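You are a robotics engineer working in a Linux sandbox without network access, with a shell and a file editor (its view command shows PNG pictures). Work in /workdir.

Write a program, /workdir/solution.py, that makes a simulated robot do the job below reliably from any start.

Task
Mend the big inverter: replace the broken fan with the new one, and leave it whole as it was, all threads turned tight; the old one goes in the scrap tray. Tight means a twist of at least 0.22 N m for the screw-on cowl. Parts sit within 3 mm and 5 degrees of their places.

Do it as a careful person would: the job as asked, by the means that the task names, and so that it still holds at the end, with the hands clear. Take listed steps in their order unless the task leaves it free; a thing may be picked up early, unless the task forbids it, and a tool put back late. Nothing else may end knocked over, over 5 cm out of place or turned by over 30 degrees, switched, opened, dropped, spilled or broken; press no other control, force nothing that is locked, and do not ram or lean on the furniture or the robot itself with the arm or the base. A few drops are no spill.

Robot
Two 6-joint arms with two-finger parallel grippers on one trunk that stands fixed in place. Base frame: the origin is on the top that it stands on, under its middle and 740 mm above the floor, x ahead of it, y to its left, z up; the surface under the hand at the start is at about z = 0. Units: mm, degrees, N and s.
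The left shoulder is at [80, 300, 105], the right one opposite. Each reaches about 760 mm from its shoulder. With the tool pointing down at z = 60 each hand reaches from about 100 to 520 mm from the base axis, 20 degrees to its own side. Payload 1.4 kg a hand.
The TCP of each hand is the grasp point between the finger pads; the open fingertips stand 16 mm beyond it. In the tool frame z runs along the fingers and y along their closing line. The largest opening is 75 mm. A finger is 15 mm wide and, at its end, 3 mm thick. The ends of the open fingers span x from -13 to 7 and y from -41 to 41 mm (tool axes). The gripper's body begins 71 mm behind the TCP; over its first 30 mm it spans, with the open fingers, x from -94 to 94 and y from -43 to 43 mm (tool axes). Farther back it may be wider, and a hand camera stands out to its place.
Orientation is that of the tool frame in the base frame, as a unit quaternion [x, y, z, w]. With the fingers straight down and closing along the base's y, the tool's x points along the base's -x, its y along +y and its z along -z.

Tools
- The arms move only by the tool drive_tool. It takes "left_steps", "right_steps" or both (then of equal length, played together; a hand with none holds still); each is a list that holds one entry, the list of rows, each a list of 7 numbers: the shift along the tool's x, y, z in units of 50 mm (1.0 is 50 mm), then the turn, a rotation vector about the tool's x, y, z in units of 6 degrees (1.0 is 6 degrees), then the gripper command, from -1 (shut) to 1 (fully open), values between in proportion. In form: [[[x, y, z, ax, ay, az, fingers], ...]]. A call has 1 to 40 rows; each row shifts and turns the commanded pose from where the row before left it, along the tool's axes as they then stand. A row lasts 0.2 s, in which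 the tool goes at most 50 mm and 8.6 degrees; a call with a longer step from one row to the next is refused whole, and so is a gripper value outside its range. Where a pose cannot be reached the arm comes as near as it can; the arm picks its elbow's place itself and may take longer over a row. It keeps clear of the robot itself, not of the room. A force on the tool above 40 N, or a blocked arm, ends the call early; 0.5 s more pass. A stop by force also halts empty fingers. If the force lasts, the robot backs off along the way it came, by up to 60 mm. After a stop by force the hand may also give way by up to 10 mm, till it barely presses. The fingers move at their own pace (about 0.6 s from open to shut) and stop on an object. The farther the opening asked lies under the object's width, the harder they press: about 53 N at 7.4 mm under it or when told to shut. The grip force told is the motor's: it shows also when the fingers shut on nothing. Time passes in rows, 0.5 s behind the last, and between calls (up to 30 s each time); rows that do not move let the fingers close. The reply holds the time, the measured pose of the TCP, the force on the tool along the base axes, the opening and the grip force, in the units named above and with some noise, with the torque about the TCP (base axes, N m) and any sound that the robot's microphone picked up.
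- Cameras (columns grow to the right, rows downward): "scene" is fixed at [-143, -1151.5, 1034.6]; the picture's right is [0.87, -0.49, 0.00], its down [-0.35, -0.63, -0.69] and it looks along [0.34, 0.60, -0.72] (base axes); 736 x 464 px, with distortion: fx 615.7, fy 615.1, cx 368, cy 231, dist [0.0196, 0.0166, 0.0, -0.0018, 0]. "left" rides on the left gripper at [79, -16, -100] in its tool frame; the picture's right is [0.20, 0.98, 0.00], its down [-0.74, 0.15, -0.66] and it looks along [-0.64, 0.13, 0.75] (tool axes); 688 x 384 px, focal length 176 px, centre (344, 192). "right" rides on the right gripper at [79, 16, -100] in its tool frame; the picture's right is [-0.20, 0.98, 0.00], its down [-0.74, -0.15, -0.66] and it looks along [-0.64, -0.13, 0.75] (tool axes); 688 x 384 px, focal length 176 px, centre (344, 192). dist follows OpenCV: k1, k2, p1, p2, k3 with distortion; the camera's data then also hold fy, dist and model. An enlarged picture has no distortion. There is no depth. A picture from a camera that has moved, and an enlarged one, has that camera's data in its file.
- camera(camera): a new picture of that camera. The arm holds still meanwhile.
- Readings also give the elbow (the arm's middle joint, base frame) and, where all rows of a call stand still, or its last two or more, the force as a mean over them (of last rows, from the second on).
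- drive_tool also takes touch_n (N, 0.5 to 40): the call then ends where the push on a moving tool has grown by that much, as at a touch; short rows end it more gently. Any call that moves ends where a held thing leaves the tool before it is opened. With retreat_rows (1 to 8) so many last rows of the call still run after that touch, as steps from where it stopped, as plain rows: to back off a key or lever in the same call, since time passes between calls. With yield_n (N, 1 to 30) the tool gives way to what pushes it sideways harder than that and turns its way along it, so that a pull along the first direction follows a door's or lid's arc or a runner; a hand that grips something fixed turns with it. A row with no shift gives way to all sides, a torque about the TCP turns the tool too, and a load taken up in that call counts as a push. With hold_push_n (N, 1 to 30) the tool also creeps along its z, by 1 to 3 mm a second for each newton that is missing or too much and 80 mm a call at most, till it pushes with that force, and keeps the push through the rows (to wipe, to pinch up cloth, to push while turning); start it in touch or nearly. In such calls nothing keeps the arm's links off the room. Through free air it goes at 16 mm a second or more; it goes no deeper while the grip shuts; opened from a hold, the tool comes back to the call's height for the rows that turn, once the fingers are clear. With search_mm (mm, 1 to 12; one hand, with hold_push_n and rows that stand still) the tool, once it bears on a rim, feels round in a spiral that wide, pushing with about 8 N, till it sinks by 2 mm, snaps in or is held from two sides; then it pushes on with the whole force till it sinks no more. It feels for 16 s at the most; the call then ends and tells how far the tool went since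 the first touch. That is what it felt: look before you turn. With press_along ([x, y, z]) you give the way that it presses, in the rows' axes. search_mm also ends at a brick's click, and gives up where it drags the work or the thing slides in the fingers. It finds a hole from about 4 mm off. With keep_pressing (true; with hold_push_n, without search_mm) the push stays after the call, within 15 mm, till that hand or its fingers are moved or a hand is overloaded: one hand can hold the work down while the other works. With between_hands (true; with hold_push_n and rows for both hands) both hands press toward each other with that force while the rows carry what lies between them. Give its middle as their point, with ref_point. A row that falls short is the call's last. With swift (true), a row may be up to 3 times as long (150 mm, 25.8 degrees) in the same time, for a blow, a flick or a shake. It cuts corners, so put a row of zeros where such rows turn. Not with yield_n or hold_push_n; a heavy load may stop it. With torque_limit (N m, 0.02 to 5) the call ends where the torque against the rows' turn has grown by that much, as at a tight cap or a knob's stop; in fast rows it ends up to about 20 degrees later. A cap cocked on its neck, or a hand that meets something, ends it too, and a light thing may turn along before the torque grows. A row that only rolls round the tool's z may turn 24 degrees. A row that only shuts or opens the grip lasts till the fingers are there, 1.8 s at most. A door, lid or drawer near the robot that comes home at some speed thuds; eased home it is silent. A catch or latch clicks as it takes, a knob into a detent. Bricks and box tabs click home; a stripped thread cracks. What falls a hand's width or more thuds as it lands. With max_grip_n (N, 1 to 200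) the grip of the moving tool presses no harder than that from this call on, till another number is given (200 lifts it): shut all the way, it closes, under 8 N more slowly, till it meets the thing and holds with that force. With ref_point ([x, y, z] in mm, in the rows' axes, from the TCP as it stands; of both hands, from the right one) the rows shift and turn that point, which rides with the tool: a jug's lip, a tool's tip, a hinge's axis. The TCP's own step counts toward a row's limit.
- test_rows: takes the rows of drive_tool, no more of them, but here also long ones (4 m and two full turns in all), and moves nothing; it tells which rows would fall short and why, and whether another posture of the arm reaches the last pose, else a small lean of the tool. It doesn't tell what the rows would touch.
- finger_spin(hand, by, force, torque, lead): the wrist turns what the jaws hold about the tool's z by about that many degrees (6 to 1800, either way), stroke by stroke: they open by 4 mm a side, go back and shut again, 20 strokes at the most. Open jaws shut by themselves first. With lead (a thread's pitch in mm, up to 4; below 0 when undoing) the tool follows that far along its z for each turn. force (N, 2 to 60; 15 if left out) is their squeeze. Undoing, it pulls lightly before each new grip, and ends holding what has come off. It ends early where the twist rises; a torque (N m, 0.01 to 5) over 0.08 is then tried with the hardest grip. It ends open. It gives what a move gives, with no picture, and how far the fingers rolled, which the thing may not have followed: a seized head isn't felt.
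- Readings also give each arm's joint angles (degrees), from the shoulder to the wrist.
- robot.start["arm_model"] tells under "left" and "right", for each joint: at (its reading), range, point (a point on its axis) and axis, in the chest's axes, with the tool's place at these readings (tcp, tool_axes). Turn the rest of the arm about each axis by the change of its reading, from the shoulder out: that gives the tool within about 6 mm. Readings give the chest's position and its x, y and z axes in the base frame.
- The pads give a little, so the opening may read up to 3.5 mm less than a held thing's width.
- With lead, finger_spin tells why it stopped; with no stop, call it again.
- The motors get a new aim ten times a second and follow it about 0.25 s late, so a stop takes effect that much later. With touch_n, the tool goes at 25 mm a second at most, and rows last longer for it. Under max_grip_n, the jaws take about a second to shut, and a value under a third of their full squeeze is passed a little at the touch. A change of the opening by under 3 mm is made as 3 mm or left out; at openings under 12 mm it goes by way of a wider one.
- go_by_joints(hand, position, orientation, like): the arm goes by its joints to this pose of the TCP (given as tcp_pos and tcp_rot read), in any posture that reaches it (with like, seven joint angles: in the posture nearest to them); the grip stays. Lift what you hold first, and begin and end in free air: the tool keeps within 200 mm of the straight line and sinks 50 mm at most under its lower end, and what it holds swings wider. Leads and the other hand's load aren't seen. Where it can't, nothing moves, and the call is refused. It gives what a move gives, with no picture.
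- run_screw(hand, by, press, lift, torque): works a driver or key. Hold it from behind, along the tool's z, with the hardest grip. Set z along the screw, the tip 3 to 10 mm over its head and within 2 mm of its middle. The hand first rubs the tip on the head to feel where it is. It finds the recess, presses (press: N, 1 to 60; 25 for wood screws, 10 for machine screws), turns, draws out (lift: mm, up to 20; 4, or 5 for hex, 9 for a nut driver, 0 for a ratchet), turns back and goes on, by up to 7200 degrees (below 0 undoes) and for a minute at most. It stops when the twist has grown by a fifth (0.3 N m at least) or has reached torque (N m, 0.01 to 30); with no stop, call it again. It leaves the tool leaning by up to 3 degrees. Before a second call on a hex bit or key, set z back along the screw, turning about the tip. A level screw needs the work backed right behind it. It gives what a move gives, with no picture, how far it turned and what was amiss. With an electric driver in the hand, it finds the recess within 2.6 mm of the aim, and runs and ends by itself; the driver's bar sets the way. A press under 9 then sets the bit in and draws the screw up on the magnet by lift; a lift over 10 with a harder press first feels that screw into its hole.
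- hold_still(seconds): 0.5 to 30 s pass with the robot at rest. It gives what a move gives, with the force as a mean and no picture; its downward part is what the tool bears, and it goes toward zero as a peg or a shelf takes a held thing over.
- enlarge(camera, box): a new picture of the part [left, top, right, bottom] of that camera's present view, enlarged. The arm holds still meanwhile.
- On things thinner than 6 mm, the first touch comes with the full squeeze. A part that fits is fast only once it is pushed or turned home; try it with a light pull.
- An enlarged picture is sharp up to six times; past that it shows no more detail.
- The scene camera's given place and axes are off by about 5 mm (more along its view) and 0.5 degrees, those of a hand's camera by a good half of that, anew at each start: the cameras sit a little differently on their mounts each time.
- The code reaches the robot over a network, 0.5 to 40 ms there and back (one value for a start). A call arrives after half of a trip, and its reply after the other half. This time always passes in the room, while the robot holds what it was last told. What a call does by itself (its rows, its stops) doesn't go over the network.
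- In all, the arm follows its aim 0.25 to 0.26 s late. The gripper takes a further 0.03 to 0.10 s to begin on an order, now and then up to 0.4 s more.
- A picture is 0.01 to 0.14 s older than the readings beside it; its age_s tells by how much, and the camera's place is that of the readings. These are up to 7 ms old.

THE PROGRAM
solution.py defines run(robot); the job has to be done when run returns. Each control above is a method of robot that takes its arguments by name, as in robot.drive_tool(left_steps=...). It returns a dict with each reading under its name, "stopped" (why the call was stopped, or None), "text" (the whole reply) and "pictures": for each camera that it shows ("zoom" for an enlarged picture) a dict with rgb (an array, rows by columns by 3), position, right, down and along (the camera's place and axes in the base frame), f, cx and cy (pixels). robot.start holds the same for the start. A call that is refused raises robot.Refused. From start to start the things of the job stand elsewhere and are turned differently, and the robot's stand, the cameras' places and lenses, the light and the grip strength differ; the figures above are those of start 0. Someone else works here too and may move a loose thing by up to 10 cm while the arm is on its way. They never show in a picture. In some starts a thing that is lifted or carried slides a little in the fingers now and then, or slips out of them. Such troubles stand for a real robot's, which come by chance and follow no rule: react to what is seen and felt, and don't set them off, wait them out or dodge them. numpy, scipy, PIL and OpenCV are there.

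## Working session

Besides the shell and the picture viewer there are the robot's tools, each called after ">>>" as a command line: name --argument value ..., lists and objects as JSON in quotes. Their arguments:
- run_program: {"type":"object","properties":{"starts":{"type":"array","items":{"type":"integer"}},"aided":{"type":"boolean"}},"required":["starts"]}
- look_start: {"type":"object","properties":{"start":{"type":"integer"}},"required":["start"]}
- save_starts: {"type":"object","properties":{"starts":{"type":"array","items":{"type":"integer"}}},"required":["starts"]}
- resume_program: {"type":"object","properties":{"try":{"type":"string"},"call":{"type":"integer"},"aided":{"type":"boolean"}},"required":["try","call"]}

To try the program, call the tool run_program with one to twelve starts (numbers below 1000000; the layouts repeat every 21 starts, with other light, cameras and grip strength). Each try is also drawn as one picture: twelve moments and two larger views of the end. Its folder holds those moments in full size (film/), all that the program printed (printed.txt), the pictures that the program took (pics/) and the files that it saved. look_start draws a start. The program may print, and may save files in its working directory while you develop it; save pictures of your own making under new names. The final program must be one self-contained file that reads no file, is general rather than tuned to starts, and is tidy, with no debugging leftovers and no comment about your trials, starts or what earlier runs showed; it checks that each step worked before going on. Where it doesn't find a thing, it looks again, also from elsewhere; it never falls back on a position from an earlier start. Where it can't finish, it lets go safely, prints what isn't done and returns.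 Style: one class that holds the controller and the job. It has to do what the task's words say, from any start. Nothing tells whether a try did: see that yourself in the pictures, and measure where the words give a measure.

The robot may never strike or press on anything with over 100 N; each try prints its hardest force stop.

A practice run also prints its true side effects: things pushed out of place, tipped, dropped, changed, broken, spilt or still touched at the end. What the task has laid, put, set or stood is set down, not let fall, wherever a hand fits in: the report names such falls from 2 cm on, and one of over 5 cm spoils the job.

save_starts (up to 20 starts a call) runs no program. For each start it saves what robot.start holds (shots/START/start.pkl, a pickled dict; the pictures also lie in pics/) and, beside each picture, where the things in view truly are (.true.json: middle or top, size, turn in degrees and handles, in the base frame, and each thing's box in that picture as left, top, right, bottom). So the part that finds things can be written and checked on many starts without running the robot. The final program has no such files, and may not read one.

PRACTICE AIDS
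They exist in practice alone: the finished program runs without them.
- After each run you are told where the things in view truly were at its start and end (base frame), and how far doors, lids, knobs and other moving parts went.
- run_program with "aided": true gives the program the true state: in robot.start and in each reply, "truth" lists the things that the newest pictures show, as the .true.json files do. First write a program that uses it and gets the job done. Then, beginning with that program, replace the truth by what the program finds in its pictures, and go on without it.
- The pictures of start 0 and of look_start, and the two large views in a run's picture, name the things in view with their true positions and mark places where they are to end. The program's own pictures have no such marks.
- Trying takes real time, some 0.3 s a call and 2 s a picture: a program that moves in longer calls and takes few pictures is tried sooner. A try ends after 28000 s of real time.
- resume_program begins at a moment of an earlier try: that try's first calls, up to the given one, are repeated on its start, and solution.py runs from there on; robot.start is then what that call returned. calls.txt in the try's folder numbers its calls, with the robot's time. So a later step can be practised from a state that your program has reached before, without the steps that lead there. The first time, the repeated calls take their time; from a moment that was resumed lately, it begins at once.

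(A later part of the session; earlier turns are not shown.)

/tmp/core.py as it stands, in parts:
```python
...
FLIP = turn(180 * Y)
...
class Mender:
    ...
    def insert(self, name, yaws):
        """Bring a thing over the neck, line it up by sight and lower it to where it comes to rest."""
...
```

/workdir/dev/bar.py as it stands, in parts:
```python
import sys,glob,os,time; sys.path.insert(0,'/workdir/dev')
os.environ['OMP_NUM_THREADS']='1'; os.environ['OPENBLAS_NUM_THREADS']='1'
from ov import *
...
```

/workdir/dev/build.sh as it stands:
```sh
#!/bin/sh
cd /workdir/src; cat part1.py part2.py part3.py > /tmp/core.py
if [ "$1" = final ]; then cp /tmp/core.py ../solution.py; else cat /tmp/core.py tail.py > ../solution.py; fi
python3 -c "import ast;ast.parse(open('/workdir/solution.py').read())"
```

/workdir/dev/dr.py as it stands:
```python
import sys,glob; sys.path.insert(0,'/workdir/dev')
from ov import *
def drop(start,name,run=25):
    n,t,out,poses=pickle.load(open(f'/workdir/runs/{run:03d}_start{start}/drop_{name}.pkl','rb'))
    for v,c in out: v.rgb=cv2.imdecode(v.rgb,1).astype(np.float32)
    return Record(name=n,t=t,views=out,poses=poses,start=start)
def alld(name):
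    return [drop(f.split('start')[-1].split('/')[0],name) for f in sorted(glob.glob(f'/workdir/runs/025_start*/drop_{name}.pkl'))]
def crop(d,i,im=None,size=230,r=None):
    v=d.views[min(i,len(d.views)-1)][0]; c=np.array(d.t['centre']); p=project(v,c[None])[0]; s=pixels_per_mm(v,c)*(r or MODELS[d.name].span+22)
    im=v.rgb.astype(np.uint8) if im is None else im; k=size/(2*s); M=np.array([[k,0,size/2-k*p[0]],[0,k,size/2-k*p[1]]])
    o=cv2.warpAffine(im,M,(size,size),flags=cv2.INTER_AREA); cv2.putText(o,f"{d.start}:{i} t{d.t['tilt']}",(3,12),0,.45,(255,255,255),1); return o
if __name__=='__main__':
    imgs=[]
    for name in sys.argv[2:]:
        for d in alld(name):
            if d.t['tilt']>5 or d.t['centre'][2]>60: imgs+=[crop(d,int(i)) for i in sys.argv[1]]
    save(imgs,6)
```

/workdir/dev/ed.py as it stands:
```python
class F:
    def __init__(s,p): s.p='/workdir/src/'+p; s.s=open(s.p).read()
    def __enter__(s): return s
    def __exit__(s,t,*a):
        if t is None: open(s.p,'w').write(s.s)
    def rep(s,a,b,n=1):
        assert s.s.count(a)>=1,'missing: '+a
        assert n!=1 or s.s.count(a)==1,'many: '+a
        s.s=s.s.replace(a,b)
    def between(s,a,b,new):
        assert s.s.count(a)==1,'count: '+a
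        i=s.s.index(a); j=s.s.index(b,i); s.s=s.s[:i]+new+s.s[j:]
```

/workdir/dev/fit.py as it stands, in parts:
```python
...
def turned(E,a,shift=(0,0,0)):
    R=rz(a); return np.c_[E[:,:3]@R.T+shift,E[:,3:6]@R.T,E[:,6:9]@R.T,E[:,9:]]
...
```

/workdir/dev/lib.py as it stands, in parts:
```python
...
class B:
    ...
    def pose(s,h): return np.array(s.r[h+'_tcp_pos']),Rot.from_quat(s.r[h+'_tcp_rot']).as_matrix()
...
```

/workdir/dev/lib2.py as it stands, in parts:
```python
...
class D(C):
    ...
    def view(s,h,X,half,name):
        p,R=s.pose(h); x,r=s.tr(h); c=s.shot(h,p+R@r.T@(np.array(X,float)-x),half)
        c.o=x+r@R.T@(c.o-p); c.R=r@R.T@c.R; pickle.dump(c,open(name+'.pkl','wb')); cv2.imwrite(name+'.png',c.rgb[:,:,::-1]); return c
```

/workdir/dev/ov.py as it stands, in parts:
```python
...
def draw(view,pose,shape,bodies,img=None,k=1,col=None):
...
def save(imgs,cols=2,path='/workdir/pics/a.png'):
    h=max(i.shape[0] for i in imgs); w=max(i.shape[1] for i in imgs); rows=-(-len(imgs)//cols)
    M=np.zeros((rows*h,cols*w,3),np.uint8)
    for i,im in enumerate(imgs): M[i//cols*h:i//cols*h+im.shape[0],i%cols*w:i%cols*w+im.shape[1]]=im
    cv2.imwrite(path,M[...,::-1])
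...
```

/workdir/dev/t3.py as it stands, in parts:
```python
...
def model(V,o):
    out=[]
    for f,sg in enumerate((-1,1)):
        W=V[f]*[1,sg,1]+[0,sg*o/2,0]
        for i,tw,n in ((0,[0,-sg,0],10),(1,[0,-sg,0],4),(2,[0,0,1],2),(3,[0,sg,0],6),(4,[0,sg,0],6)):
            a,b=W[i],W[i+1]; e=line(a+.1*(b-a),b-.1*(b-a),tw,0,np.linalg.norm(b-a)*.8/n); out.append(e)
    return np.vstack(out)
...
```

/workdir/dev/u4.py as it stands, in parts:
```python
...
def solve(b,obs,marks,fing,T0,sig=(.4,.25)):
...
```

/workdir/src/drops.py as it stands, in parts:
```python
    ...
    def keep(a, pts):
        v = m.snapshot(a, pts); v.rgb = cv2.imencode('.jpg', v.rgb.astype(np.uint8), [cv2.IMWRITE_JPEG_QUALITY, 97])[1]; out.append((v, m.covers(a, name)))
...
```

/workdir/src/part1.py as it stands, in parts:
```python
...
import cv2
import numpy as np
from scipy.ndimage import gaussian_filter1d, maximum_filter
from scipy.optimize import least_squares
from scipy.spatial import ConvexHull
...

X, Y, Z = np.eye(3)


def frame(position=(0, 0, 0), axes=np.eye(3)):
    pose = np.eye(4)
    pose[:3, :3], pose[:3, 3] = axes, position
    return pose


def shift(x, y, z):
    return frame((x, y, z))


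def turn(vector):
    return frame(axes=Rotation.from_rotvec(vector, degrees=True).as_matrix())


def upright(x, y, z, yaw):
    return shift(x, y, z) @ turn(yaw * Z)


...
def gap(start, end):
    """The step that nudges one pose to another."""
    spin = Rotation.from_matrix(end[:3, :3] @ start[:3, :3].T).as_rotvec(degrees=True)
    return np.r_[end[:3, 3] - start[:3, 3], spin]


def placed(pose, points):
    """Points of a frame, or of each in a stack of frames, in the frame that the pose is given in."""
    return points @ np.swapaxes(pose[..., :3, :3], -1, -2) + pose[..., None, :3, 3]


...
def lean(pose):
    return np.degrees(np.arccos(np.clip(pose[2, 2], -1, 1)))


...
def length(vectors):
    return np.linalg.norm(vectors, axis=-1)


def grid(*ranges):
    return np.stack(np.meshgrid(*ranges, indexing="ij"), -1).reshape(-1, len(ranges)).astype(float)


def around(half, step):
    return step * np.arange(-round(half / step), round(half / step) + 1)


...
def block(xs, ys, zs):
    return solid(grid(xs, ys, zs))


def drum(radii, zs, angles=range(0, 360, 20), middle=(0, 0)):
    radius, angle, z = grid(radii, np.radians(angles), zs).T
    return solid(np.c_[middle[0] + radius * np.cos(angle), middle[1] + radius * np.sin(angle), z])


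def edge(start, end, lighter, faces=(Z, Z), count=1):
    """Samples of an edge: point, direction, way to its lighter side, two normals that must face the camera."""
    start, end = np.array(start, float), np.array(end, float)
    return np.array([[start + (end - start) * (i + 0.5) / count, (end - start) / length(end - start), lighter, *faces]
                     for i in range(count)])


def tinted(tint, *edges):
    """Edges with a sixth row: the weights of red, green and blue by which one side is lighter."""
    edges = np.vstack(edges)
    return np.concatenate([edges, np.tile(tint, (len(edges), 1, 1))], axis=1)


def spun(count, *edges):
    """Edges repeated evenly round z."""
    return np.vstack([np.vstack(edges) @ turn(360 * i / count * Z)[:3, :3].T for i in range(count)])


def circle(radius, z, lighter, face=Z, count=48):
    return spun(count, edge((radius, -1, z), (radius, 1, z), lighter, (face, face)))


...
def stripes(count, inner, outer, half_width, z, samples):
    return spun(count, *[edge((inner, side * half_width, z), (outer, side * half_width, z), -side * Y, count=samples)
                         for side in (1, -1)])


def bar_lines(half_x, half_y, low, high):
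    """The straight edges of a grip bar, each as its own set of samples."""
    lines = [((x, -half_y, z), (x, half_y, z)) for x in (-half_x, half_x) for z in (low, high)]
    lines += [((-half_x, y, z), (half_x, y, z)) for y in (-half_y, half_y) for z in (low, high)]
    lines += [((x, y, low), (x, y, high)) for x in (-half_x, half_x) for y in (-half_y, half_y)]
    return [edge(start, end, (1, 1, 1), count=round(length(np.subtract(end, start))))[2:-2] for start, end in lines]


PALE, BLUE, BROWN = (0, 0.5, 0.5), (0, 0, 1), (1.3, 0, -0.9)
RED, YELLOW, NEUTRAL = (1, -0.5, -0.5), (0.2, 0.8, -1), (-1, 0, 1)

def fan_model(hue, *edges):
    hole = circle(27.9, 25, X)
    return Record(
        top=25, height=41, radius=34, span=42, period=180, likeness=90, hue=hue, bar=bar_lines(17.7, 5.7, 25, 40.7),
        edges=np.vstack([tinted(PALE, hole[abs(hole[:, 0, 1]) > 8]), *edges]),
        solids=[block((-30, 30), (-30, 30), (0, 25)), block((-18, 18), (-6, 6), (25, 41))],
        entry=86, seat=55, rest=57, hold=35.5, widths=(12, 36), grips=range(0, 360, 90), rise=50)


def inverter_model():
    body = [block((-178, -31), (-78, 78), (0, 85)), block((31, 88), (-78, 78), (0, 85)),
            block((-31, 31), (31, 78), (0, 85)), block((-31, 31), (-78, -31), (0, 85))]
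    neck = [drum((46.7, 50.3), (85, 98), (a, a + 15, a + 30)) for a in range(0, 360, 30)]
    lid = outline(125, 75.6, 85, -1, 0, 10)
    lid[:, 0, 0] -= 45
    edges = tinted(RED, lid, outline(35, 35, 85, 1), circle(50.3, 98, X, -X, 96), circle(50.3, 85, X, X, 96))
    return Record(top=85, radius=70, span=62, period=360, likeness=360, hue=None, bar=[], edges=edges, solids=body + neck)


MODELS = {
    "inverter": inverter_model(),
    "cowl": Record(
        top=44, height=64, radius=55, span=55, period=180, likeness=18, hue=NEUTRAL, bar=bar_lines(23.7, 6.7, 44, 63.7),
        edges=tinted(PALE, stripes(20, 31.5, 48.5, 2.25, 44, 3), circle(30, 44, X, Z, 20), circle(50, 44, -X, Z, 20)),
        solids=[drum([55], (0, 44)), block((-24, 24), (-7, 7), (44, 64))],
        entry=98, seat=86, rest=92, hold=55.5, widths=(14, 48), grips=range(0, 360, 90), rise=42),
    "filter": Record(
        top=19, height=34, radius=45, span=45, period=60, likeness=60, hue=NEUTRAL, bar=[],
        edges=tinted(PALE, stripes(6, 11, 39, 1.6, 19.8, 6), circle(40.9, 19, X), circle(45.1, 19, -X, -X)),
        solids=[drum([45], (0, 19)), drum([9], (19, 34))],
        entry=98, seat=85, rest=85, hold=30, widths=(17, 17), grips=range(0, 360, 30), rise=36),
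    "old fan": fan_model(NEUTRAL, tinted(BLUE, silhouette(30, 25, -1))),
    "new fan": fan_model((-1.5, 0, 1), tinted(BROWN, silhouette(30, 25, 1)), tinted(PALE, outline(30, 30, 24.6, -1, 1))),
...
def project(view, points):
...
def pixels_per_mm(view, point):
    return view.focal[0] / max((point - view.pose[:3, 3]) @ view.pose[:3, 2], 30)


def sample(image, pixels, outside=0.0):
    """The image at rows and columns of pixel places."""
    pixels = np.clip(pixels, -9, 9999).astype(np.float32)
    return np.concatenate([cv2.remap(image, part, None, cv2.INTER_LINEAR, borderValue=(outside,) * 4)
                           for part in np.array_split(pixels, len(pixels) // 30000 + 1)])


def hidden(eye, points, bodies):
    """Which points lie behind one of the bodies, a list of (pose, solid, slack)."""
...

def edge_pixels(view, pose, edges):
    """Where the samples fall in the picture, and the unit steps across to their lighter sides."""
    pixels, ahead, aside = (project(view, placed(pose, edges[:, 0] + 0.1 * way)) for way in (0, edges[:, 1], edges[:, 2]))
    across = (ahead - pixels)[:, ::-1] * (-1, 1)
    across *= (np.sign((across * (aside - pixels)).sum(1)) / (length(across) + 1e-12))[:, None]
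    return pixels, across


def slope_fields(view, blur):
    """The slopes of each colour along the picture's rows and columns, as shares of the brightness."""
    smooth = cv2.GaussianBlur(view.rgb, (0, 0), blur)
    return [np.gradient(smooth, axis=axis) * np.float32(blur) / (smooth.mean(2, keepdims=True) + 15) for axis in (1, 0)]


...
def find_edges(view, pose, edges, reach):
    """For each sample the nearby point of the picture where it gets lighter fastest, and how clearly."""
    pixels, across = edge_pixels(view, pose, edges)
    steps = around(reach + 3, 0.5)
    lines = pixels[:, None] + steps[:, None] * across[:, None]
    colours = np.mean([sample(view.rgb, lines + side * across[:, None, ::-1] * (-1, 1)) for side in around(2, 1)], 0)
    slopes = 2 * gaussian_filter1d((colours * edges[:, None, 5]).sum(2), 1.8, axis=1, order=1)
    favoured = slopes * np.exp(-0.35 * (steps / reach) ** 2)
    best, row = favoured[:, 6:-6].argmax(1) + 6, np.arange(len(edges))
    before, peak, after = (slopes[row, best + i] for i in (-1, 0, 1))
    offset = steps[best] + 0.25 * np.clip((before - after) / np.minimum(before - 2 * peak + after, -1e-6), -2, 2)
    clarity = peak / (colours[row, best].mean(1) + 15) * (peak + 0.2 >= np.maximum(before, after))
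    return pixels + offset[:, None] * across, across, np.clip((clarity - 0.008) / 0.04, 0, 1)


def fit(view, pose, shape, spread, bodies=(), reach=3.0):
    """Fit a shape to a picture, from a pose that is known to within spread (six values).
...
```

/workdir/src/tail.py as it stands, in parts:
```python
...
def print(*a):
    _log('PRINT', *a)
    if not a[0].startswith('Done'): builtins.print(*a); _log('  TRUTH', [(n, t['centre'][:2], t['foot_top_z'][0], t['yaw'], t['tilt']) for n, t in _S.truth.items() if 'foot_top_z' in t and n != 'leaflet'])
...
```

View /workdir/pics/a.png

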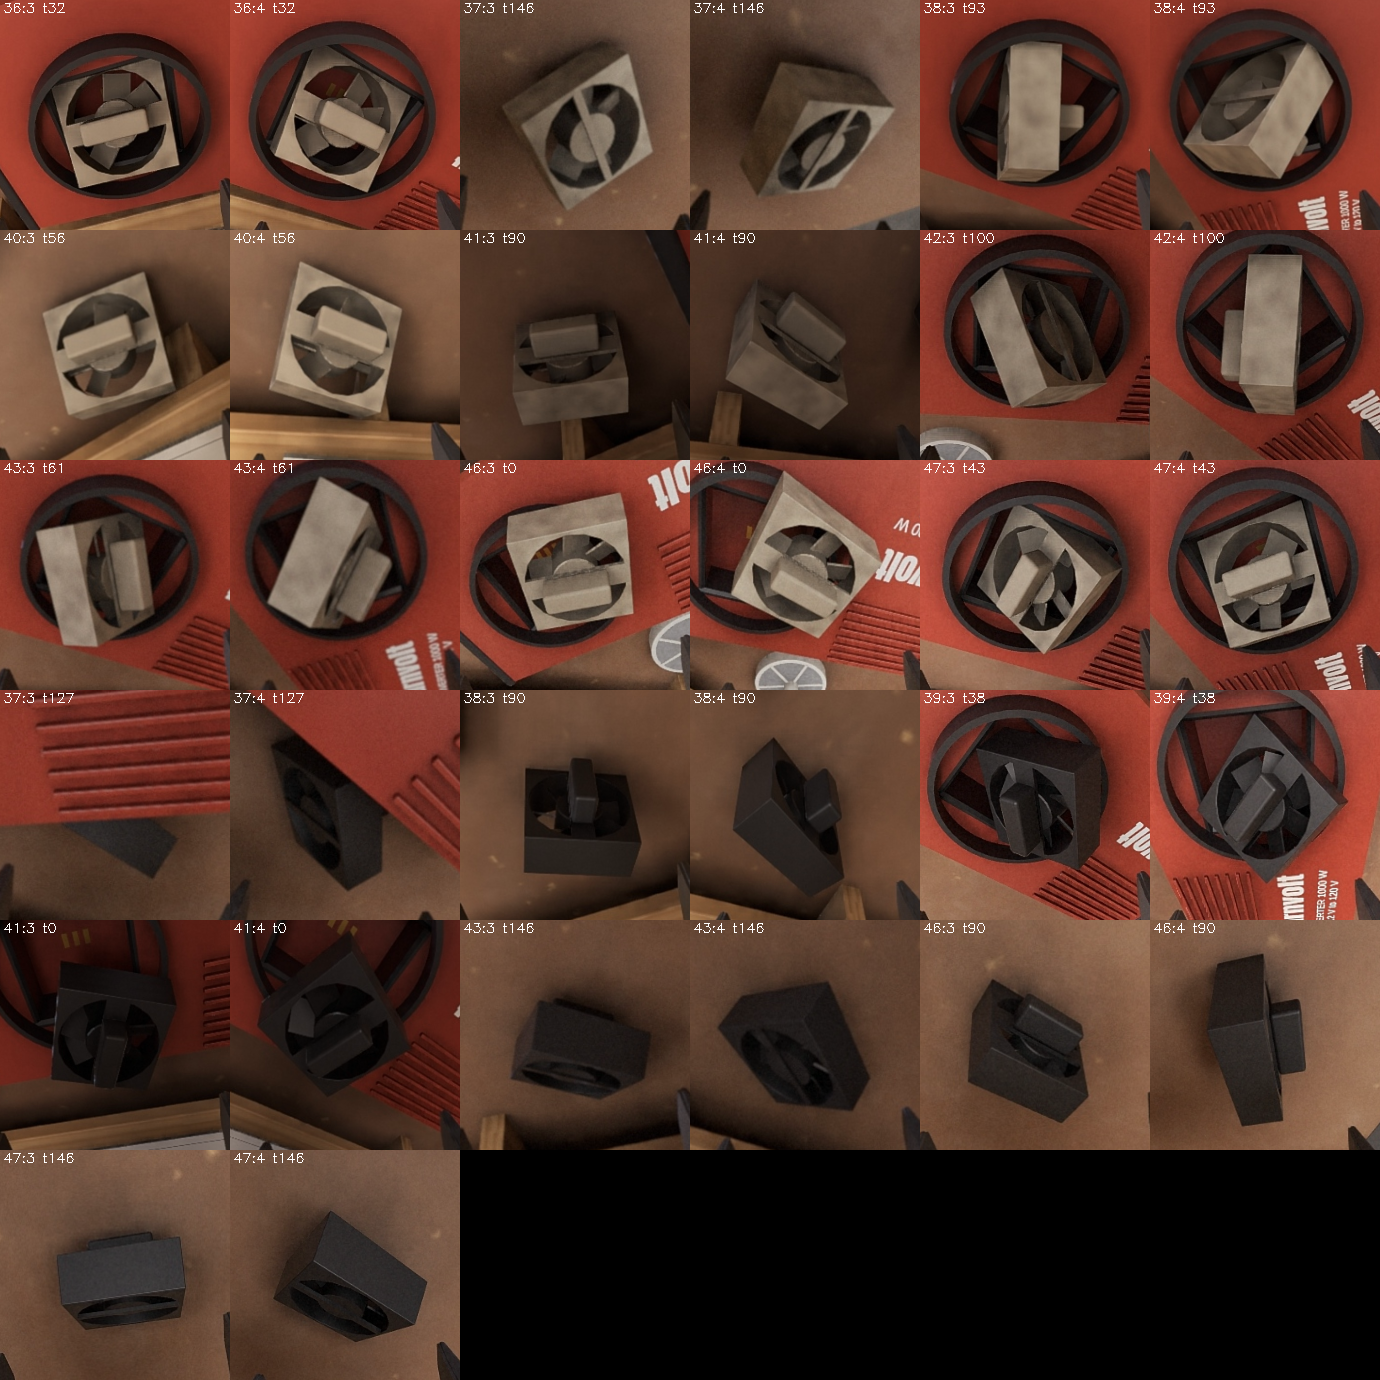

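```bash
cd /workdir; cat > /tmp/ly.py <<'E'
import sys,os,time; os.environ['OMP_NUM_THREADS']='1'; os.environ['OPENBLAS_NUM_THREADS']='1'; sys.path.insert(0,'/workdir/dev')
from dr import *
from numpy.lib.stride_tricks import sliding_window_view
cv2.setNumThreads(1)
P=dict(soft=0.012,coarse=2.2,step=3.0,dirs=300,keep=10,base=0.3,fine=0.35)
for k,v in os.environ.items():
    if k.startswith('P_'): P[k[2:]]=eval(v)
O=np.zeros(3); ANY=(0,0,0)
def box_lines(hx,hy,lo,hi,step):
    L=bar_lines(hx,hy,lo,hi); e=np.vstack([l[(len(l)-1)%step//2::step] for l in L]); e[:,3:5]=0; return e
def cup(radius,top,count):
    sides=[edge((radius,0,2),(radius,0,top-2),X,(turn(-s*3.2*Z)[:3,0],-turn(s*3.2*Z)[:3,0]),round(top/5)) for s in (1,-1)]
    return np.vstack([spun(72,*sides),circle(radius,0,X,O,count),circle(radius-4,0,X,-Z,count),circle(radius-0.3,top-0.3,X,O,count)])
def cup_solids(radius,top): return [drum((radius-4,radius),(0,top),(a,a+15,a+30,a+45)) for a in range(0,360,45)]
BARE={}
for n in ('old fan','new fan'):
    BARE[n]=Record(edges=tinted(ANY,box_lines(30,30,0,25,4),circle(27.9,25,X,Z,36),circle(27.9,0,X,-Z,36)),solids=MODELS[n].solids[:1],
       marks=tinted(ANY,box_lines(17.7,5.7,25,40.7,3),spun(2,edge((-26,2.5,0),(26,2.5,0),Y,(-Z,-Z),14))))
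BARE['cowl']=Record(edges=tinted(ANY,cup(55,44,64),circle(51,40,X,-Z,48),circle(30,44,X,Z,20),circle(50,44,X,Z,20)),solids=[drum([55],(40,44))]+cup_solids(55,44),
       marks=tinted(ANY,box_lines(23.7,6.7,44,63.7,3),stripes(20,31.5,48.5,2.25,44,2)))
BARE['filter']=Record(edges=tinted(ANY,cup(45,19,64),circle(41,15,X,-Z,48),circle(41,19,X,Z,48),circle(9,34,X,O,16)),solids=[drum([45],(15,19))]+cup_solids(45,19),
       marks=tinted(ANY,stripes(6,11,39,1.6,19.8,5)))
def visible(view, pose, shape, bodies=()):
    edges=shape.edges; eye=np.linalg.inv(pose)[:3]@view.pose[:,3]
    rays=(eye-edges[:,0]); rays/=length(rays)[:,None]
    edges=edges[((rays[:,None]*edges[:,3:5]).sum(2)>=0.01*length(edges[:,3:5])).all(1)]
    points=placed(pose,edges[:,0]); pixels=project(view,points)
    inside = ((pixels > 4) & (pixels < np.array(view.rgb.shape[1::-1]) - 5)).all(1)
    return edges[inside & ~hidden(view.pose[:3,3], points, [(pose, part, -0.8) for part in shape.solids] + list(bodies))]
core.visible=visible
def find_edges(view, pose, edges, reach):
    pixels, across = edge_pixels(view, pose, edges)
    steps = around(reach + 3, 0.5)
    lines = pixels[:, None] + steps[:, None] * across[:, None]
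    colours = np.mean([sample(view.rgb, lines + side * across[:, None, ::-1] * (-1, 1)) for side in around(2, 1)], 0)
    slopes = 2 * gaussian_filter1d(colours, 1.8, axis=1, order=1)
    slopes = (slopes*edges[:, None, 5]).sum(2) if edges[0,5].any() else length(slopes)/1.7
    favoured = slopes * np.exp(-0.35 * (steps / reach) ** 2)
    best, row = favoured[:, 6:-6].argmax(1) + 6, np.arange(len(edges))
    before, peak, after = (slopes[row, best + i] for i in (-1, 0, 1))
    offset = steps[best] + 0.25 * np.clip((before - after) / np.minimum(before - 2 * peak + after, -1e-6), -2, 2)
    clarity = peak / (colours[row, best].mean(1) + 15) * (peak + 0.2 >= np.maximum(before, after))
    return pixels + offset[:, None] * across, across, np.clip((clarity - 0.008) / 0.04, 0, 1)
core.find_edges=find_edges; import ov; ov.visible=visible; ov.find_edges=find_edges
def grain(view,blur):
    r,d=slope_fields(view,blur); z=((r+1j*d)**2).mean(2); z=z/((r*r+d*d).mean(2)+P['soft']**2)
    return np.dstack([z.real,z.imag]).astype(np.float32)
def ways(view,pose,e):
    px,ac=edge_pixels(view,pose,e); return px,np.c_[ac[:,0]**2-ac[:,1]**2,2*ac[:,0]*ac[:,1]]
def fine(view,pose,shape,bodies):
    e=visible(view,pose,shape,bodies)
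    if len(e)==0: return np.zeros(0)
    px,w=ways(view,pose,e); return (sample(view.grain,px[None])[0]*w).sum(1)
def attitudes(m):
    i=np.arange(P['dirs']); pol=np.degrees(np.arccos(1-(2*i+1)/P['dirs'])); 
    ys=np.arange(0,m.likeness,90/8) if m.likeness==90 else [0]
    if m.likeness==90: i=i[pol<95]
    return [turn(137.508*k*Z)@turn(pol[k]*Y)@upright(0,0,-m.top/2,y) for k in i for y in ys]
def coarse(view,name,place,bodies,half=30):
    m,b=MODELS[name],BARE[name]; s=pixels_per_mm(view,place); st=P['step']*s; n=round(half/P['step'])
    f=cv2.GaussianBlur(grain(view,max(0.8*s,1)),(0,0),P['coarse']*s); f=cv2.resize(f,None,fx=1/st,fy=1/st,interpolation=cv2.INTER_AREA)
    W=sliding_window_view(np.pad(f,((n,n+1),(n,n+1),(0,0))),(2*n+1,2*n+1),(0,1)); ray=place-view.pose[:3,3]; ray/=length(ray); out=[]
    for a in attitudes(m):
        e=visible(view,frame(place)@a,b)
        for dz in (-18,0,18):
            p=frame(place+dz*ray)@a; px,w=ways(view,p,e); ij=np.clip(((px+.5)/st).astype(int),0,np.array(f.shape[1::-1]))
            sc=np.tensordot(w,W[ij[:,1],ij[:,0]],2)/np.sqrt(len(e)+20); r,c=np.unravel_index(sc.argmax(),sc.shape)
            out.append((sc.max(),frame(view.pose[:3,:2]@[c-n,r-n]*st/pixels_per_mm(view,p[:3,3]))@p))
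    out.sort(key=lambda o:-o[0]); keep=[]
    for sc,p in out[:600]:
        if all(length(gap(p,q)[:3])>15 or length(gap(p,q)[3:])>20 if m.likeness==90 else length(gap(p,q)[:3])>15 or p[:3,2]@q[:3,2]<.95 for q in keep): keep.append(p)
        if len(keep)==P['keep']: break
    return keep
def refine(view,p,b,bodies,reaches=(4,2.5,1.5),spread=(10,10,10,10,10,10)):
    for r in reaches: p=core.fit(view,p,b,spread,bodies,r)[0]
    return p
def variants(m,p): return [p@f@turn(a*Z) for f in (np.eye(4),shift(0,0,m.top)@FLIP) for a in range(0,m.period,m.likeness if m.likeness==90 else 3)]
def job(a):
    nm,start,vs,off=a; d=drop(start,nm); m,b=MODELS[d.name],BARE[d.name]; t0=time.time(); c=np.array(d.t['centre']); place=c+off
    V=[d.views[min(i,len(d.views)-1)] for i in vs]
    for v,_ in V: v.grain=grain(v,max(P['fine']*pixels_per_mm(v,place),1))
    H=[]
    for v,bod in V:
        h=[refine(v,p,b,bod) for p in coarse(v,d.name,place,bod)]; h.sort(key=lambda p:-(fine(v,p,b,bod)-P['base']).sum()); H+=h[:3]
    t1=time.time(); R=[]
    for p in H:
        ps=[]
        for v,bod in V*2: p=refine(v,p,b,bod,(3,1.5),(4,4,4,3,3,3)); ps.append(p)
        ps=ps[-len(V):]; F=[fine(v,p,b,bod) for (v,bod),p in zip(V,ps)]
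        R.append((sum((f-P['base']).sum() for f in F),ps,[f.mean() if len(f) else 0 for f in F]))
    sc,ps,means=max(R,key=lambda r:r[0]); full=Record(edges=np.vstack([b.edges,b.marks]),solids=b.solids+m.solids[1:])
    vs_=variants(m,np.eye(4)); S=[sum((fine(v,p@u,full,bod)-P['base']).sum() for (v,bod),p in zip(V,ps)) for u in vs_]; u=vs_[int(np.argmax(S))]; ps=[p@u for p in ps]
    e=placed(ps[-1],np.array([[0,0,m.height/2]]))[0]-c; ok=length(e)<12 and abs(lean(ps[-1])-d.t['tilt'])<7
    imgs=[crop(d,i,draw(v,p,full,bod)) for i,(v,bod),p in zip(vs,V,ps)]
    return ok,f"{nm} {start} t{d.t['tilt']} {'ok ' if ok else 'BAD'} l{lean(ps[-1]):.0f} e{e.round().astype(int).tolist()} sc{sc:.0f} {np.round(means,2).tolist()} flips{np.round(sorted(S)[::-1][:2]).tolist()} {t1-t0:.0f}+{time.time()-t1:.0f}s",imgs
if __name__=='__main__':
    from multiprocessing import Pool
    rng=np.random.default_rng(0); vs=[int(i) for i in sys.argv[1]]
    jobs=[(nm,d.start,vs,rng.uniform(-10,10,3)) for nm in sys.argv[2:] for d in alld(nm) if (d.t['tilt']>5 or d.t['centre'][2]>60) and (nm,d.start)!=('cowl','43')]
    with Pool(2) as Q: res=Q.map(job,jobs,1)
    for r in res: print(r[1])
    save([i for r in res if not r[0] or os.environ.get('ALL') for i in r[2]][:36] or res[0][2],6)
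E
ALL=1 timeout 560 python3 /tmp/ly.py 345 oldfan
```

```text
oldfan 36 t32 ok  l32 e[5, -2, 1] sc187 [0.89, 0.9, 0.88] flips[254.0, 155.0] 5+2s
oldfan 37 t146 ok  l147 e[-1, 1, 7] sc234 [0.87, 0.86, 0.94] flips[269.0, 191.0] 5+2s
oldfan 38 t93 ok  l93 e[1, 1, 2] sc223 [0.86, 0.91, 0.81] flips[287.0, 197.0] 5+2s
oldfan 40 t56 ok  l56 e[-3, -5, 2] sc234 [0.91, 0.86, 0.81] flips[303.0, 225.0] 5+2s
oldfan 41 t90 ok  l90 e[0, -5, 0] sc168 [0.78, 0.76, 0.64] flips[259.0, 183.0] 5+2s
oldfan 42 t100 ok  l99 e[1, -3, 1] sc257 [0.91, 0.94, 0.92] flips[301.0, 226.0] 5+2s
oldfan 43 t61 ok  l63 e[-1, -2, 2] sc208 [0.88, 0.72, 0.9] flips[304.0, 213.0] 5+2s
oldfan 46 t0 ok  l0 e[1, 0, 1] sc242 [0.91, 0.89, 0.92] flips[300.0, 232.0] 5+2s
oldfan 47 t43 ok  l43 e[2, -1, 0] sc209 [0.89, 0.9, 0.79] flips[288.0, 201.0] 5+2s
```

```bash
cd /workdir; ALL=1 timeout 560 python3 /tmp/ly.py 345 newfan cowl filter
```

```text
newfan 37 t127 BAD l89 e[-25, -21, 8] sc4 [0.43, 0.26, 0.38] flips[7.0, 4.0] 5+1s
newfan 38 t90 ok  l92 e[3, -1, -1] sc156 [0.86, 0.8, 0.36] flips[205.0, 132.0] 5+2s
newfan 39 t38 ok  l38 e[1, -2, 1] sc200 [0.75, 0.83, 0.79] flips[253.0, 172.0] 5+2s
newfan 41 t0 ok  l1 e[2, -5, -1] sc221 [0.79, 0.83, 0.88] flips[283.0, 210.0] 5+2s
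newfan 43 t146 ok  l146 e[2, 0, 2] sc219 [0.85, 0.79, 0.85] flips[271.0, 162.0] 5+2s
newfan 46 t90 ok  l89 e[-1, 0, 8] sc172 [0.76, 0.83, 0.59] flips[225.0, 178.0] 5+2s
newfan 47 t146 ok  l147 e[-2, 3, 5] sc236 [0.89, 0.89, 0.9] flips[270.0, 172.0] 6+2s
cowl 37 t155 ok  l154 e[0, -6, 3] sc280 [0.82, 0.87, 0.84] flips[280.0, 280.0] 4+4s
cowl 38 t155 ok  l152 e[4, 5, 1] sc174 [0.62, 0.71, 0.71] flips[177.0, 177.0] 4+4s
cowl 39 t155 ok  l155 e[-1, -2, 2] sc290 [0.94, 0.94, 0.9] flips[290.0, 290.0] 4+3s
cowl 40 t155 ok  l154 e[-4, -4, 3] sc298 [0.86, 0.84, 0.93] flips[304.0, 304.0] 4+4s
cowl 44 t155 ok  l155 e[2, 1, 4] sc305 [0.87, 0.88, 0.87] flips[305.0, 305.0] 4+4s
cowl 45 t155 ok  l156 e[2, 7, 3] sc293 [0.87, 0.86, 0.85] flips[293.0, 293.0] 4+4s
cowl 46 t155 ok  l155 e[0, -2, 1] sc295 [0.9, 0.86, 0.81] flips[299.0, 299.0] 4+4s
filter 37 t180 ok  l179 e[1, -3, 5] sc310 [0.93, 0.92, 0.92] flips[321.0, 321.0] 4+3s
filter 38 t180 ok  l176 e[2, 4, 9] sc259 [0.93, 0.89, 0.66] flips[273.0, 271.0] 4+3s
filter 40 t180 ok  l180 e[-1, 0, 6] sc288 [0.94, 0.84, 0.91] flips[302.0, 300.0] 4+3s
filter 43 t180 ok  l179 e[0, 2, 5] sc311 [0.92, 0.94, 0.93] flips[313.0, 313.0] 4+3s
filter 44 t27 ok  l26 e[2, 2, 4] sc279 [0.9, 0.85, 0.88] flips[377.0, 337.0] 4+3s
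filter 47 t59 ok  l59 e[3, 0, 4] sc294 [0.89, 0.9, 0.85] flips[383.0, 358.0] 4+3s
```

View /workdir/pics/a.png

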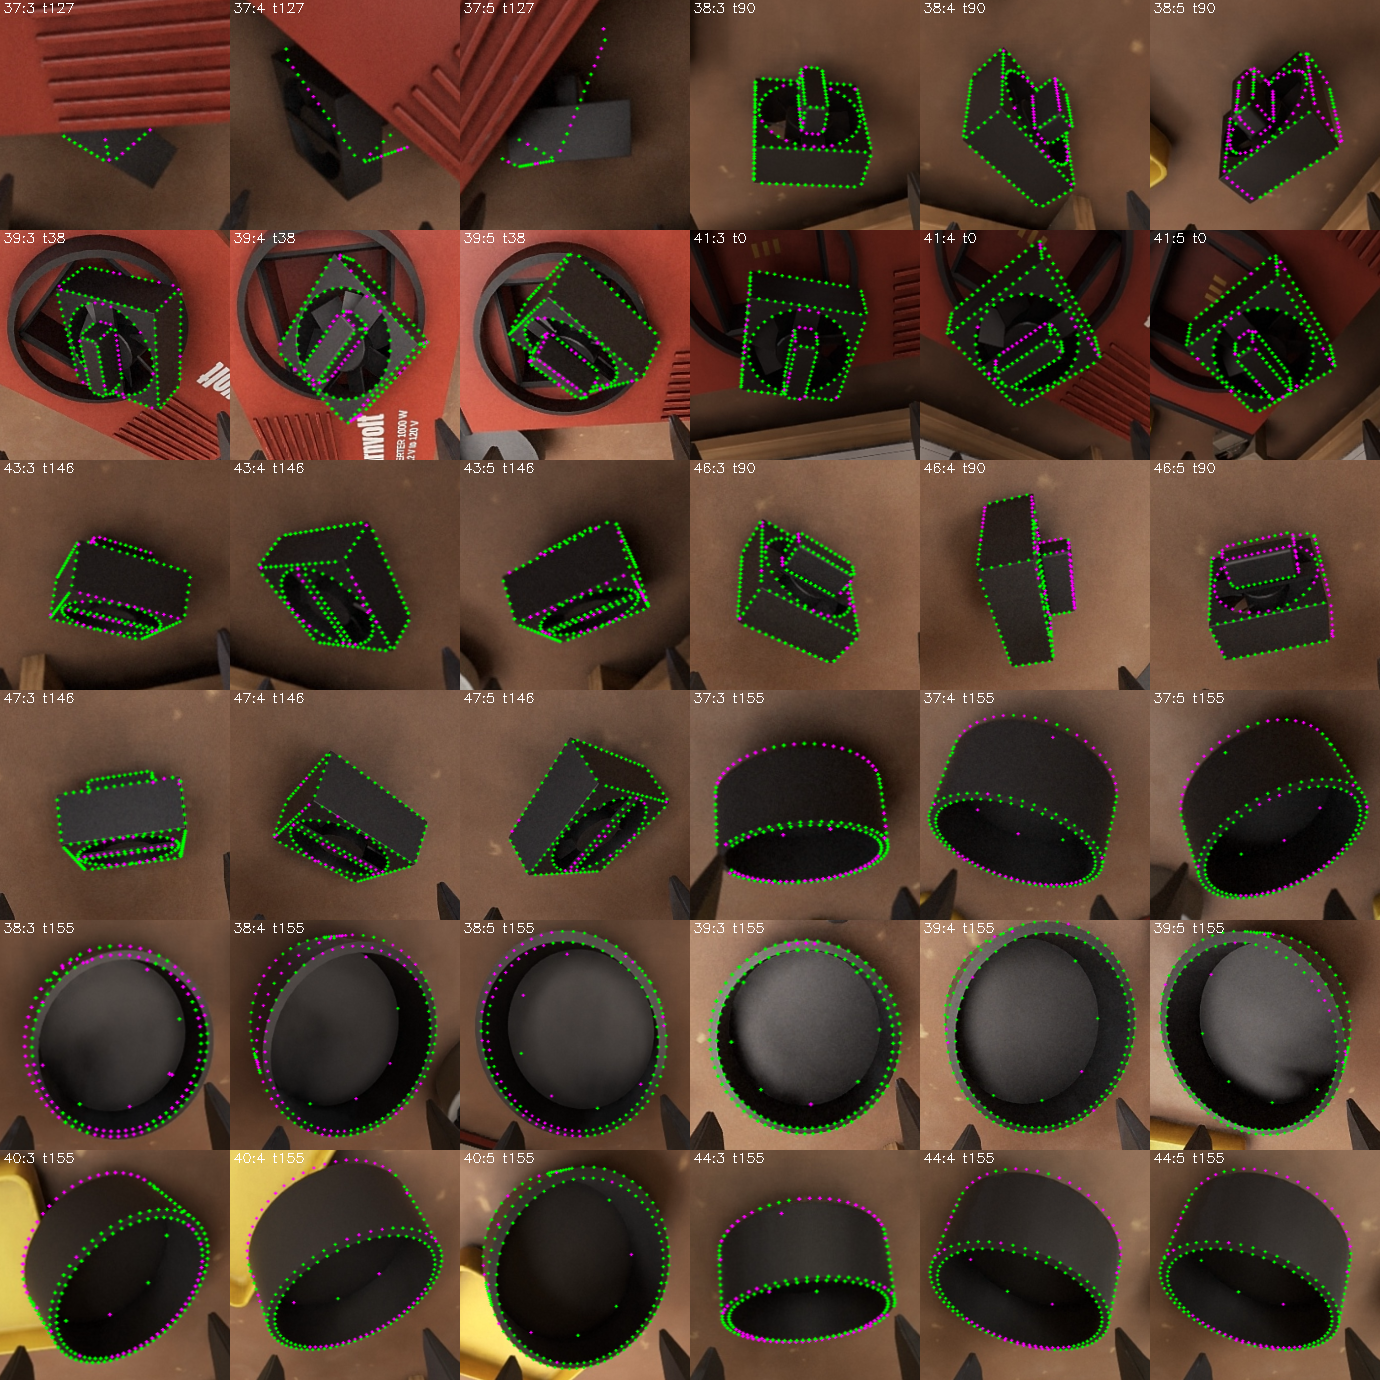

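```bash
cd /workdir; cp -r src src_v2; cat > /tmp/e.py <<'E'
import sys; sys.path.insert(0,'/workdir/dev')
from ed import F
with F('part1.py') as f:
    f.rep('import numpy as np\n','import numpy as np\nfrom numpy.lib.stride_tricks import sliding_window_view\n')
    f.rep('X, Y, Z = np.eye(3)\n','X, Y, Z = np.eye(3)\nZERO = np.zeros(3)\n')
    f.rep('''def edge(start, end, lighter, faces=(Z, Z), count=1):''','''def wall(inner, outer, zs):
    return [drum((inner, outer), zs, (angle, angle + 15, angle + 30)) for angle in range(0, 360, 30)]


def edge(start, end, lighter, faces=(Z, Z), count=1):''')
    f.rep('''    neck = [drum((46.7, 50.3), (85, 98), (a, a + 15, a + 30)) for a in range(0, 360, 30)]\n''','')
    f.rep('edges=edges, solids=body + neck)','edges=edges,\n                  solids=body + wall(46.7, 50.3, (85, 98)))')
    f.rep('''by which one side is lighter."""''','''by which one side is lighter (0: either)."""''')
    f.between('def bar_lines','PALE, BLUE','''def box_lines(half_x, half_y, low, high, step=1):
    """The twelve edges of a box, each as its own set of samples."""
    lines = [((x, -half_y, z), (x, half_y, z)) for x in (-half_x, half_x) for z in (low, high)]
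    lines += [((-half_x, y, z), (half_x, y, z)) for y in (-half_y, half_y) for z in (low, high)]
    lines += [((x, y, low), (x, y, high)) for x in (-half_x, half_x) for y in (-half_y, half_y)]
    return [edge(start, end, (1, 1, 1), (ZERO, ZERO), round(length(np.subtract(end, start))))[2:-2:step]
            for start, end in lines]


def cup_form(radius, top, marks, *edges):
    """A cup with its mouth down, as it looks from any side; the marks tell how it is turned."""
    flanks = [edge((radius, 0, 2), (radius, 0, top - 2), X, (turn(-side * Z)[:3, 0], -turn(side * Z)[:3, 0]), top // 5)
              for side in (3.2, -3.2)]
    rings = [circle(radius, 0, X, ZERO, 64), circle(radius - 4, 0, X, -Z, 64), circle(radius - 4, top - 4, X, -Z),
             circle(radius - 0.6, top - 0.6, X, ZERO, 64)]
    return Record(edges=tinted(ZERO, spun(72, *flanks), *rings, *edges), marks=tinted(ZERO, *marks), yaws=[0],
                  turns=range(0, 360, 3), solids=[drum([radius], (top - 4, top)), *wall(radius - 3, radius, (0, top))])


''')
    f.between('def fan_model','def inverter_model','''def fan_model(hue, *edges):
    hole, bar = circle(27.9, 25, X), (17.7, 5.7, 25, 40.7)
    solids = [block((-30, 30), (-30, 30), (0, 25)), block((-18, 18), (-6, 6), (25, 41))]
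    form = Record(edges=tinted(ZERO, *box_lines(30, 30, 0, 25, 4), hole, circle(27.9, 0, X, -Z)), solids=solids[:1],
                  marks=tinted(ZERO, *box_lines(*bar, 3), spun(2, edge((-26, 2.5, 0), (26, 2.5, 0), Y, (-Z, -Z), 14))),
                  yaws=np.arange(0, 90, 15), turns=range(0, 360, 90))
    return Record(
        top=25, height=41, radius=34, span=42, period=180, likeness=90, hue=hue, bar=box_lines(*bar),
        edges=np.vstack([tinted(PALE, hole[abs(hole[:, 0, 1]) > 8]), *edges]), solids=solids, form=form,
        entry=86, seat=55, rest=57, hold=35.5, widths=(12, 36), grips=range(0, 360, 90), rise=50)


''')
    f.rep('bar=bar_lines(23.7','bar=box_lines(23.7')
    f.rep('''(44, 64))],
''','''(44, 64))],
        form=cup_form(55, 44, [*box_lines(23.7, 6.7, 44, 63.7, 2), stripes(20, 31.5, 48.5, 2.25, 44, 2)],
                      circle(30, 44, X, Z, 20), circle(50, 44, X, Z, 20)),
''')
    f.rep('''drum([9], (19, 34))],
''','''drum([9], (19, 34))],
        form=cup_form(45, 19, [stripes(6, 11, 39, 1.6, 19.8, 5)], circle(41, 19, X), circle(9, 34, X, ZERO, 16)),
''')
    f.between('def visible(','def edge_pixels','''def visible(view, pose, shape, bodies=()):
    """The samples of a shape's edges that neither it nor other bodies hide."""
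    rays = np.linalg.solve(pose, view.pose[:, 3])[:3] - shape.edges[:, 0]
    faces = shape.edges[:, 3:5]
    edges = shape.edges[((rays[:, None] * faces).sum(2) >= 0.01 * length(rays)[:, None] * length(faces)).all(1)]
    points, bodies = placed(pose, edges[:, 0]), [(pose, part, -0.8) for part in shape.solids] + list(bodies)
    pixels = project(view, points)
    inside = ((pixels > 4) & (pixels < np.array(view.rgb.shape[1::-1]) - 5)).all(1)
    return edges[inside & ~hidden(view.pose[:3, 3], points, bodies)]


''')
    f.rep('''    slopes = 2 * gaussian_filter1d((colours * edges[:, None, 5]).sum(2), 1.8, axis=1, order=1)
''','''    slopes = 2 * gaussian_filter1d(colours, 1.8, axis=1, order=1)
    slopes = (slopes * edges[:, None, 5]).sum(2) if edges[:, 5].any() else length(slopes) / 1.7
''')
    f.s+='''

def grain(view, blur):
    """The direction of the picture's edges, whichever side is lighter, as cosine and sine of twice their angle."""
    right, down = slope_fields(view, max(blur, 1))
    strength = (right ** 2 + down ** 2).mean(2, keepdims=True) + 0.012 ** 2
    return np.dstack([(right ** 2 - down ** 2).mean(2), 2 * (right * down).mean(2)]) / strength


def edge_grain(view, pose, edges):
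    pixels, across = edge_pixels(view, pose, edges)
    return pixels, np.c_[across[:, 0] ** 2 - across[:, 1] ** 2, 2 * across.prod(1)]


def likely_attitudes(view, model, middle, bodies, count=12):
    """Out of all attitudes of a thing near a point, the distinct poses that suit the picture best."""
    scale, reach, trials = pixels_per_mm(view, middle), 11, []
    field = cv2.resize(cv2.GaussianBlur(grain(view, 0.8 * scale), (0, 0), 2.2 * scale), None,
                       fx=1 / (3 * scale), fy=1 / (3 * scale), interpolation=cv2.INTER_AREA)
    windows = sliding_window_view(np.pad(field, [(reach, reach + 1)] * 2 + [(0, 0)]), [2 * reach + 1] * 2, (0, 1))
    ray = (middle - view.pose[:3, 3]) / length(middle - view.pose[:3, 3])
    for index, yaw in grid(range(300), model.form.yaws):
        attitude = (upright(*middle, 137.508 * index) @ turn(np.degrees(np.arccos(1 - (index + 0.5) / 150)) * Y)
                    @ upright(0, 0, -model.top / 2, yaw))
        edges = visible(view, attitude, model.form)
        for depth in (-20, 0, 20, 40):
            pose = frame(depth * ray) @ attitude
            pixels, ways = edge_grain(view, pose, edges)
            columns, rows = np.clip((pixels + 0.5) / (3 * scale), 0, field.shape[1::-1]).astype(int).T
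            scores = np.tensordot(ways, windows[rows, columns], 2) / np.sqrt(len(edges) + 20)
            offset = np.subtract(np.unravel_index(scores.argmax(), scores.shape), reach)[::-1] * 3 * scale
            trials.append((scores.max(), frame(view.pose[:3, :2] @ offset / pixels_per_mm(view, pose[:3, 3])) @ pose))
    poses = []
    for _, pose in sorted(trials, key=lambda trial: -trial[0])[:500]:
        if all(length(pose[:3, 3] - other[:3, 3]) > 15 or pose[:3, 2] @ other[:3, 2] < 0.95 for other in poses):
            poses.append(pose)
    return poses[:count]


def recognise_tumbled(view, model, guess, bodies):
    """The pose of a thing that lies in any attitude near a guess, or None; of its like turns, that nearest to the guess."""
    middle = placed(guess, model.top / 2 * Z[None])[0]
    field = grain(view, 0.35 * pixels_per_mm(view, middle))
    marked = Record(edges=np.vstack([model.form.edges, model.form.marks]), solids=model.form.solids + model.solids[1:])

    def support(pose, shape):
        edges = visible(view, pose, shape, bodies)
        pixels, ways = edge_grain(view, pose, edges)
        return (sample(field, pixels[None])[0] * ways).sum(1) - 0.35 if len(edges) else np.zeros(1)

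    def refined(pose, shape, reaches):
        for reach in reaches:
            pose = fit(view, pose, shape, [10] * 6, bodies, reach)[0]
        return pose

    pose = max((refined(pose, model.form, (4, 2.5, 1.5)) for pose in likely_attitudes(view, model, middle, bodies)),
               key=lambda pose: support(pose, model.form).sum())
    turns = [pose @ flip @ turn(angle * Z) for flip in (np.eye(4), shift(0, 0, model.top) @ turn(180 * Y))
             for angle in model.form.turns]
    pose = max(turns, key=lambda turned: support(turned, marked).sum() - 0.05 * length(gap(guess, turned)[3:]))
    pose = refined(pose, marked, (2, 1.5))
    found = support(pose, marked)
    LAST.append((pose, found.mean() + 0.35, len(found)))
    return pose if found.sum() / (len(found) + 30) > 0.25 else None
LAST = []
'''
E
python3 /tmp/e.py; dev/build.sh; cat > dev/tu.py <<'E'
import sys,os,time; os.environ['OMP_NUM_THREADS']='1'; os.environ['OPENBLAS_NUM_THREADS']='1'; sys.path.insert(0,'/workdir/dev')
from dr import *
cv2.setNumThreads(1)
def job(a):
    nm,start,i,off,as_=a; d=drop(start,nm); name=as_ or d.name; m=MODELS[name]; t0=time.time(); c=np.array(d.t['centre']); v,bod=d.views[min(i,len(d.views)-1)]
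    r=recognise_tumbled(v,m,frame(c+off-m.top/2*Z),bod); p,mean,n=core.LAST[-1]; sc=(mean-.35)*n/(n+30)
    e=placed(p,np.array([[0,0,m.height/2]]))[0]-c; ok=length(e)<14 and abs(lean(p)-d.t['tilt'])<7 and not as_
    full=Record(edges=np.vstack([m.form.edges,m.form.marks]),solids=m.form.solids+m.solids[1:])
    return ok,sc,f"{nm}{'>'+as_ if as_ else ''} {start}:{i} t{d.t['tilt']} l{lean(p):.0f} e{length(e):.0f} s{sc:.2f} n{n}",crop(d,i,draw(v,p,full,bod)),time.time()-t0
if __name__=='__main__':
    from multiprocessing import Pool
    rng=np.random.default_rng(0); vs=[int(i) for i in sys.argv[1]]; jobs=[]
    for nm in sys.argv[2:]:
        nm,_,as_=nm.partition('>')
        jobs+=[(nm,d.start,i,rng.uniform(-15,15,3),as_) for d in alld(nm) if (nm,d.start)!=('cowl','43') for i in vs]
    with Pool(2) as Q: res=Q.map(job,jobs,1)
    g=[r[1] for r in res if r[0]]; print('good',len(g),'of',len(res),np.percentile(g,[0,5,20,50]).round(2) if g else '',f'{np.mean([r[4] for r in res]):.1f}s')
    show=sorted([r for r in res if not r[0]],key=lambda r:-r[1])[:18]+sorted([r for r in res if r[0] and r[1]<.3],key=lambda r:r[1])[:12]
    print(' | '.join(('' if r[0] else 'BAD ')+r[2] for r in show)); save([r[3] for r in show] or [res[0][3]],6)
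E
timeout 570 python3 dev/tu.py 1345 oldfan newfan cowl filter
```

```text
good 133 of 184 [0.24 0.32 0.37 0.43] 3.0s
BAD filter 37:5 t180 l128 e7 s0.39 n189 | BAD cowl 39:3 t155 l130 e10 s0.32 n176 | BAD filter 45:3 t0 l8 e7 s0.29 n218 | BAD oldfan 38:3 t93 l98 e53 s0.28 n122 | BAD filter 43:1 t180 l162 e15 s0.27 n152 | BAD filter 36:3 t0 l125 e10 s0.25 n187 | BAD newfan 38:5 t90 l54 e65 s0.25 n129 | BAD oldfan 36:1 t32 l25 e45 s0.24 n183 | BAD cowl 39:1 t155 l120 e58 s0.24 n169 | BAD cowl 38:4 t155 l139 e49 s0.23 n183 | BAD filter 37:1 t180 l167 e11 s0.23 n187 | BAD oldfan 43:4 t61 l75 e16 s0.23 n139 | BAD cowl 39:4 t155 l146 e17 s0.22 n192 | BAD oldfan 38:1 t93 l40 e67 s0.21 n192 | BAD oldfan 40:4 t56 l139 e36 s0.21 n203 | BAD filter 46:5 t0 l130 e7 s0.20 n186 | BAD oldfan 45:1 t0 l140 e56 s0.20 n17 | BAD newfan 38:4 t90 l42 e61 s0.20 n138 | filter 45:4 t0 l4 e10 s0.24 n218 | cowl 39:5 t155 l157 e0 s0.27 n198 | cowl 37:5 t155 l155 e8 s0.28 n191 | cowl 40:5 t155 l154 e9 s0.28 n187 | cowl 46:5 t155 l155 e3 s0.30 n194 | oldfan 36:4 t32 l38 e6 s0.30 n194
```

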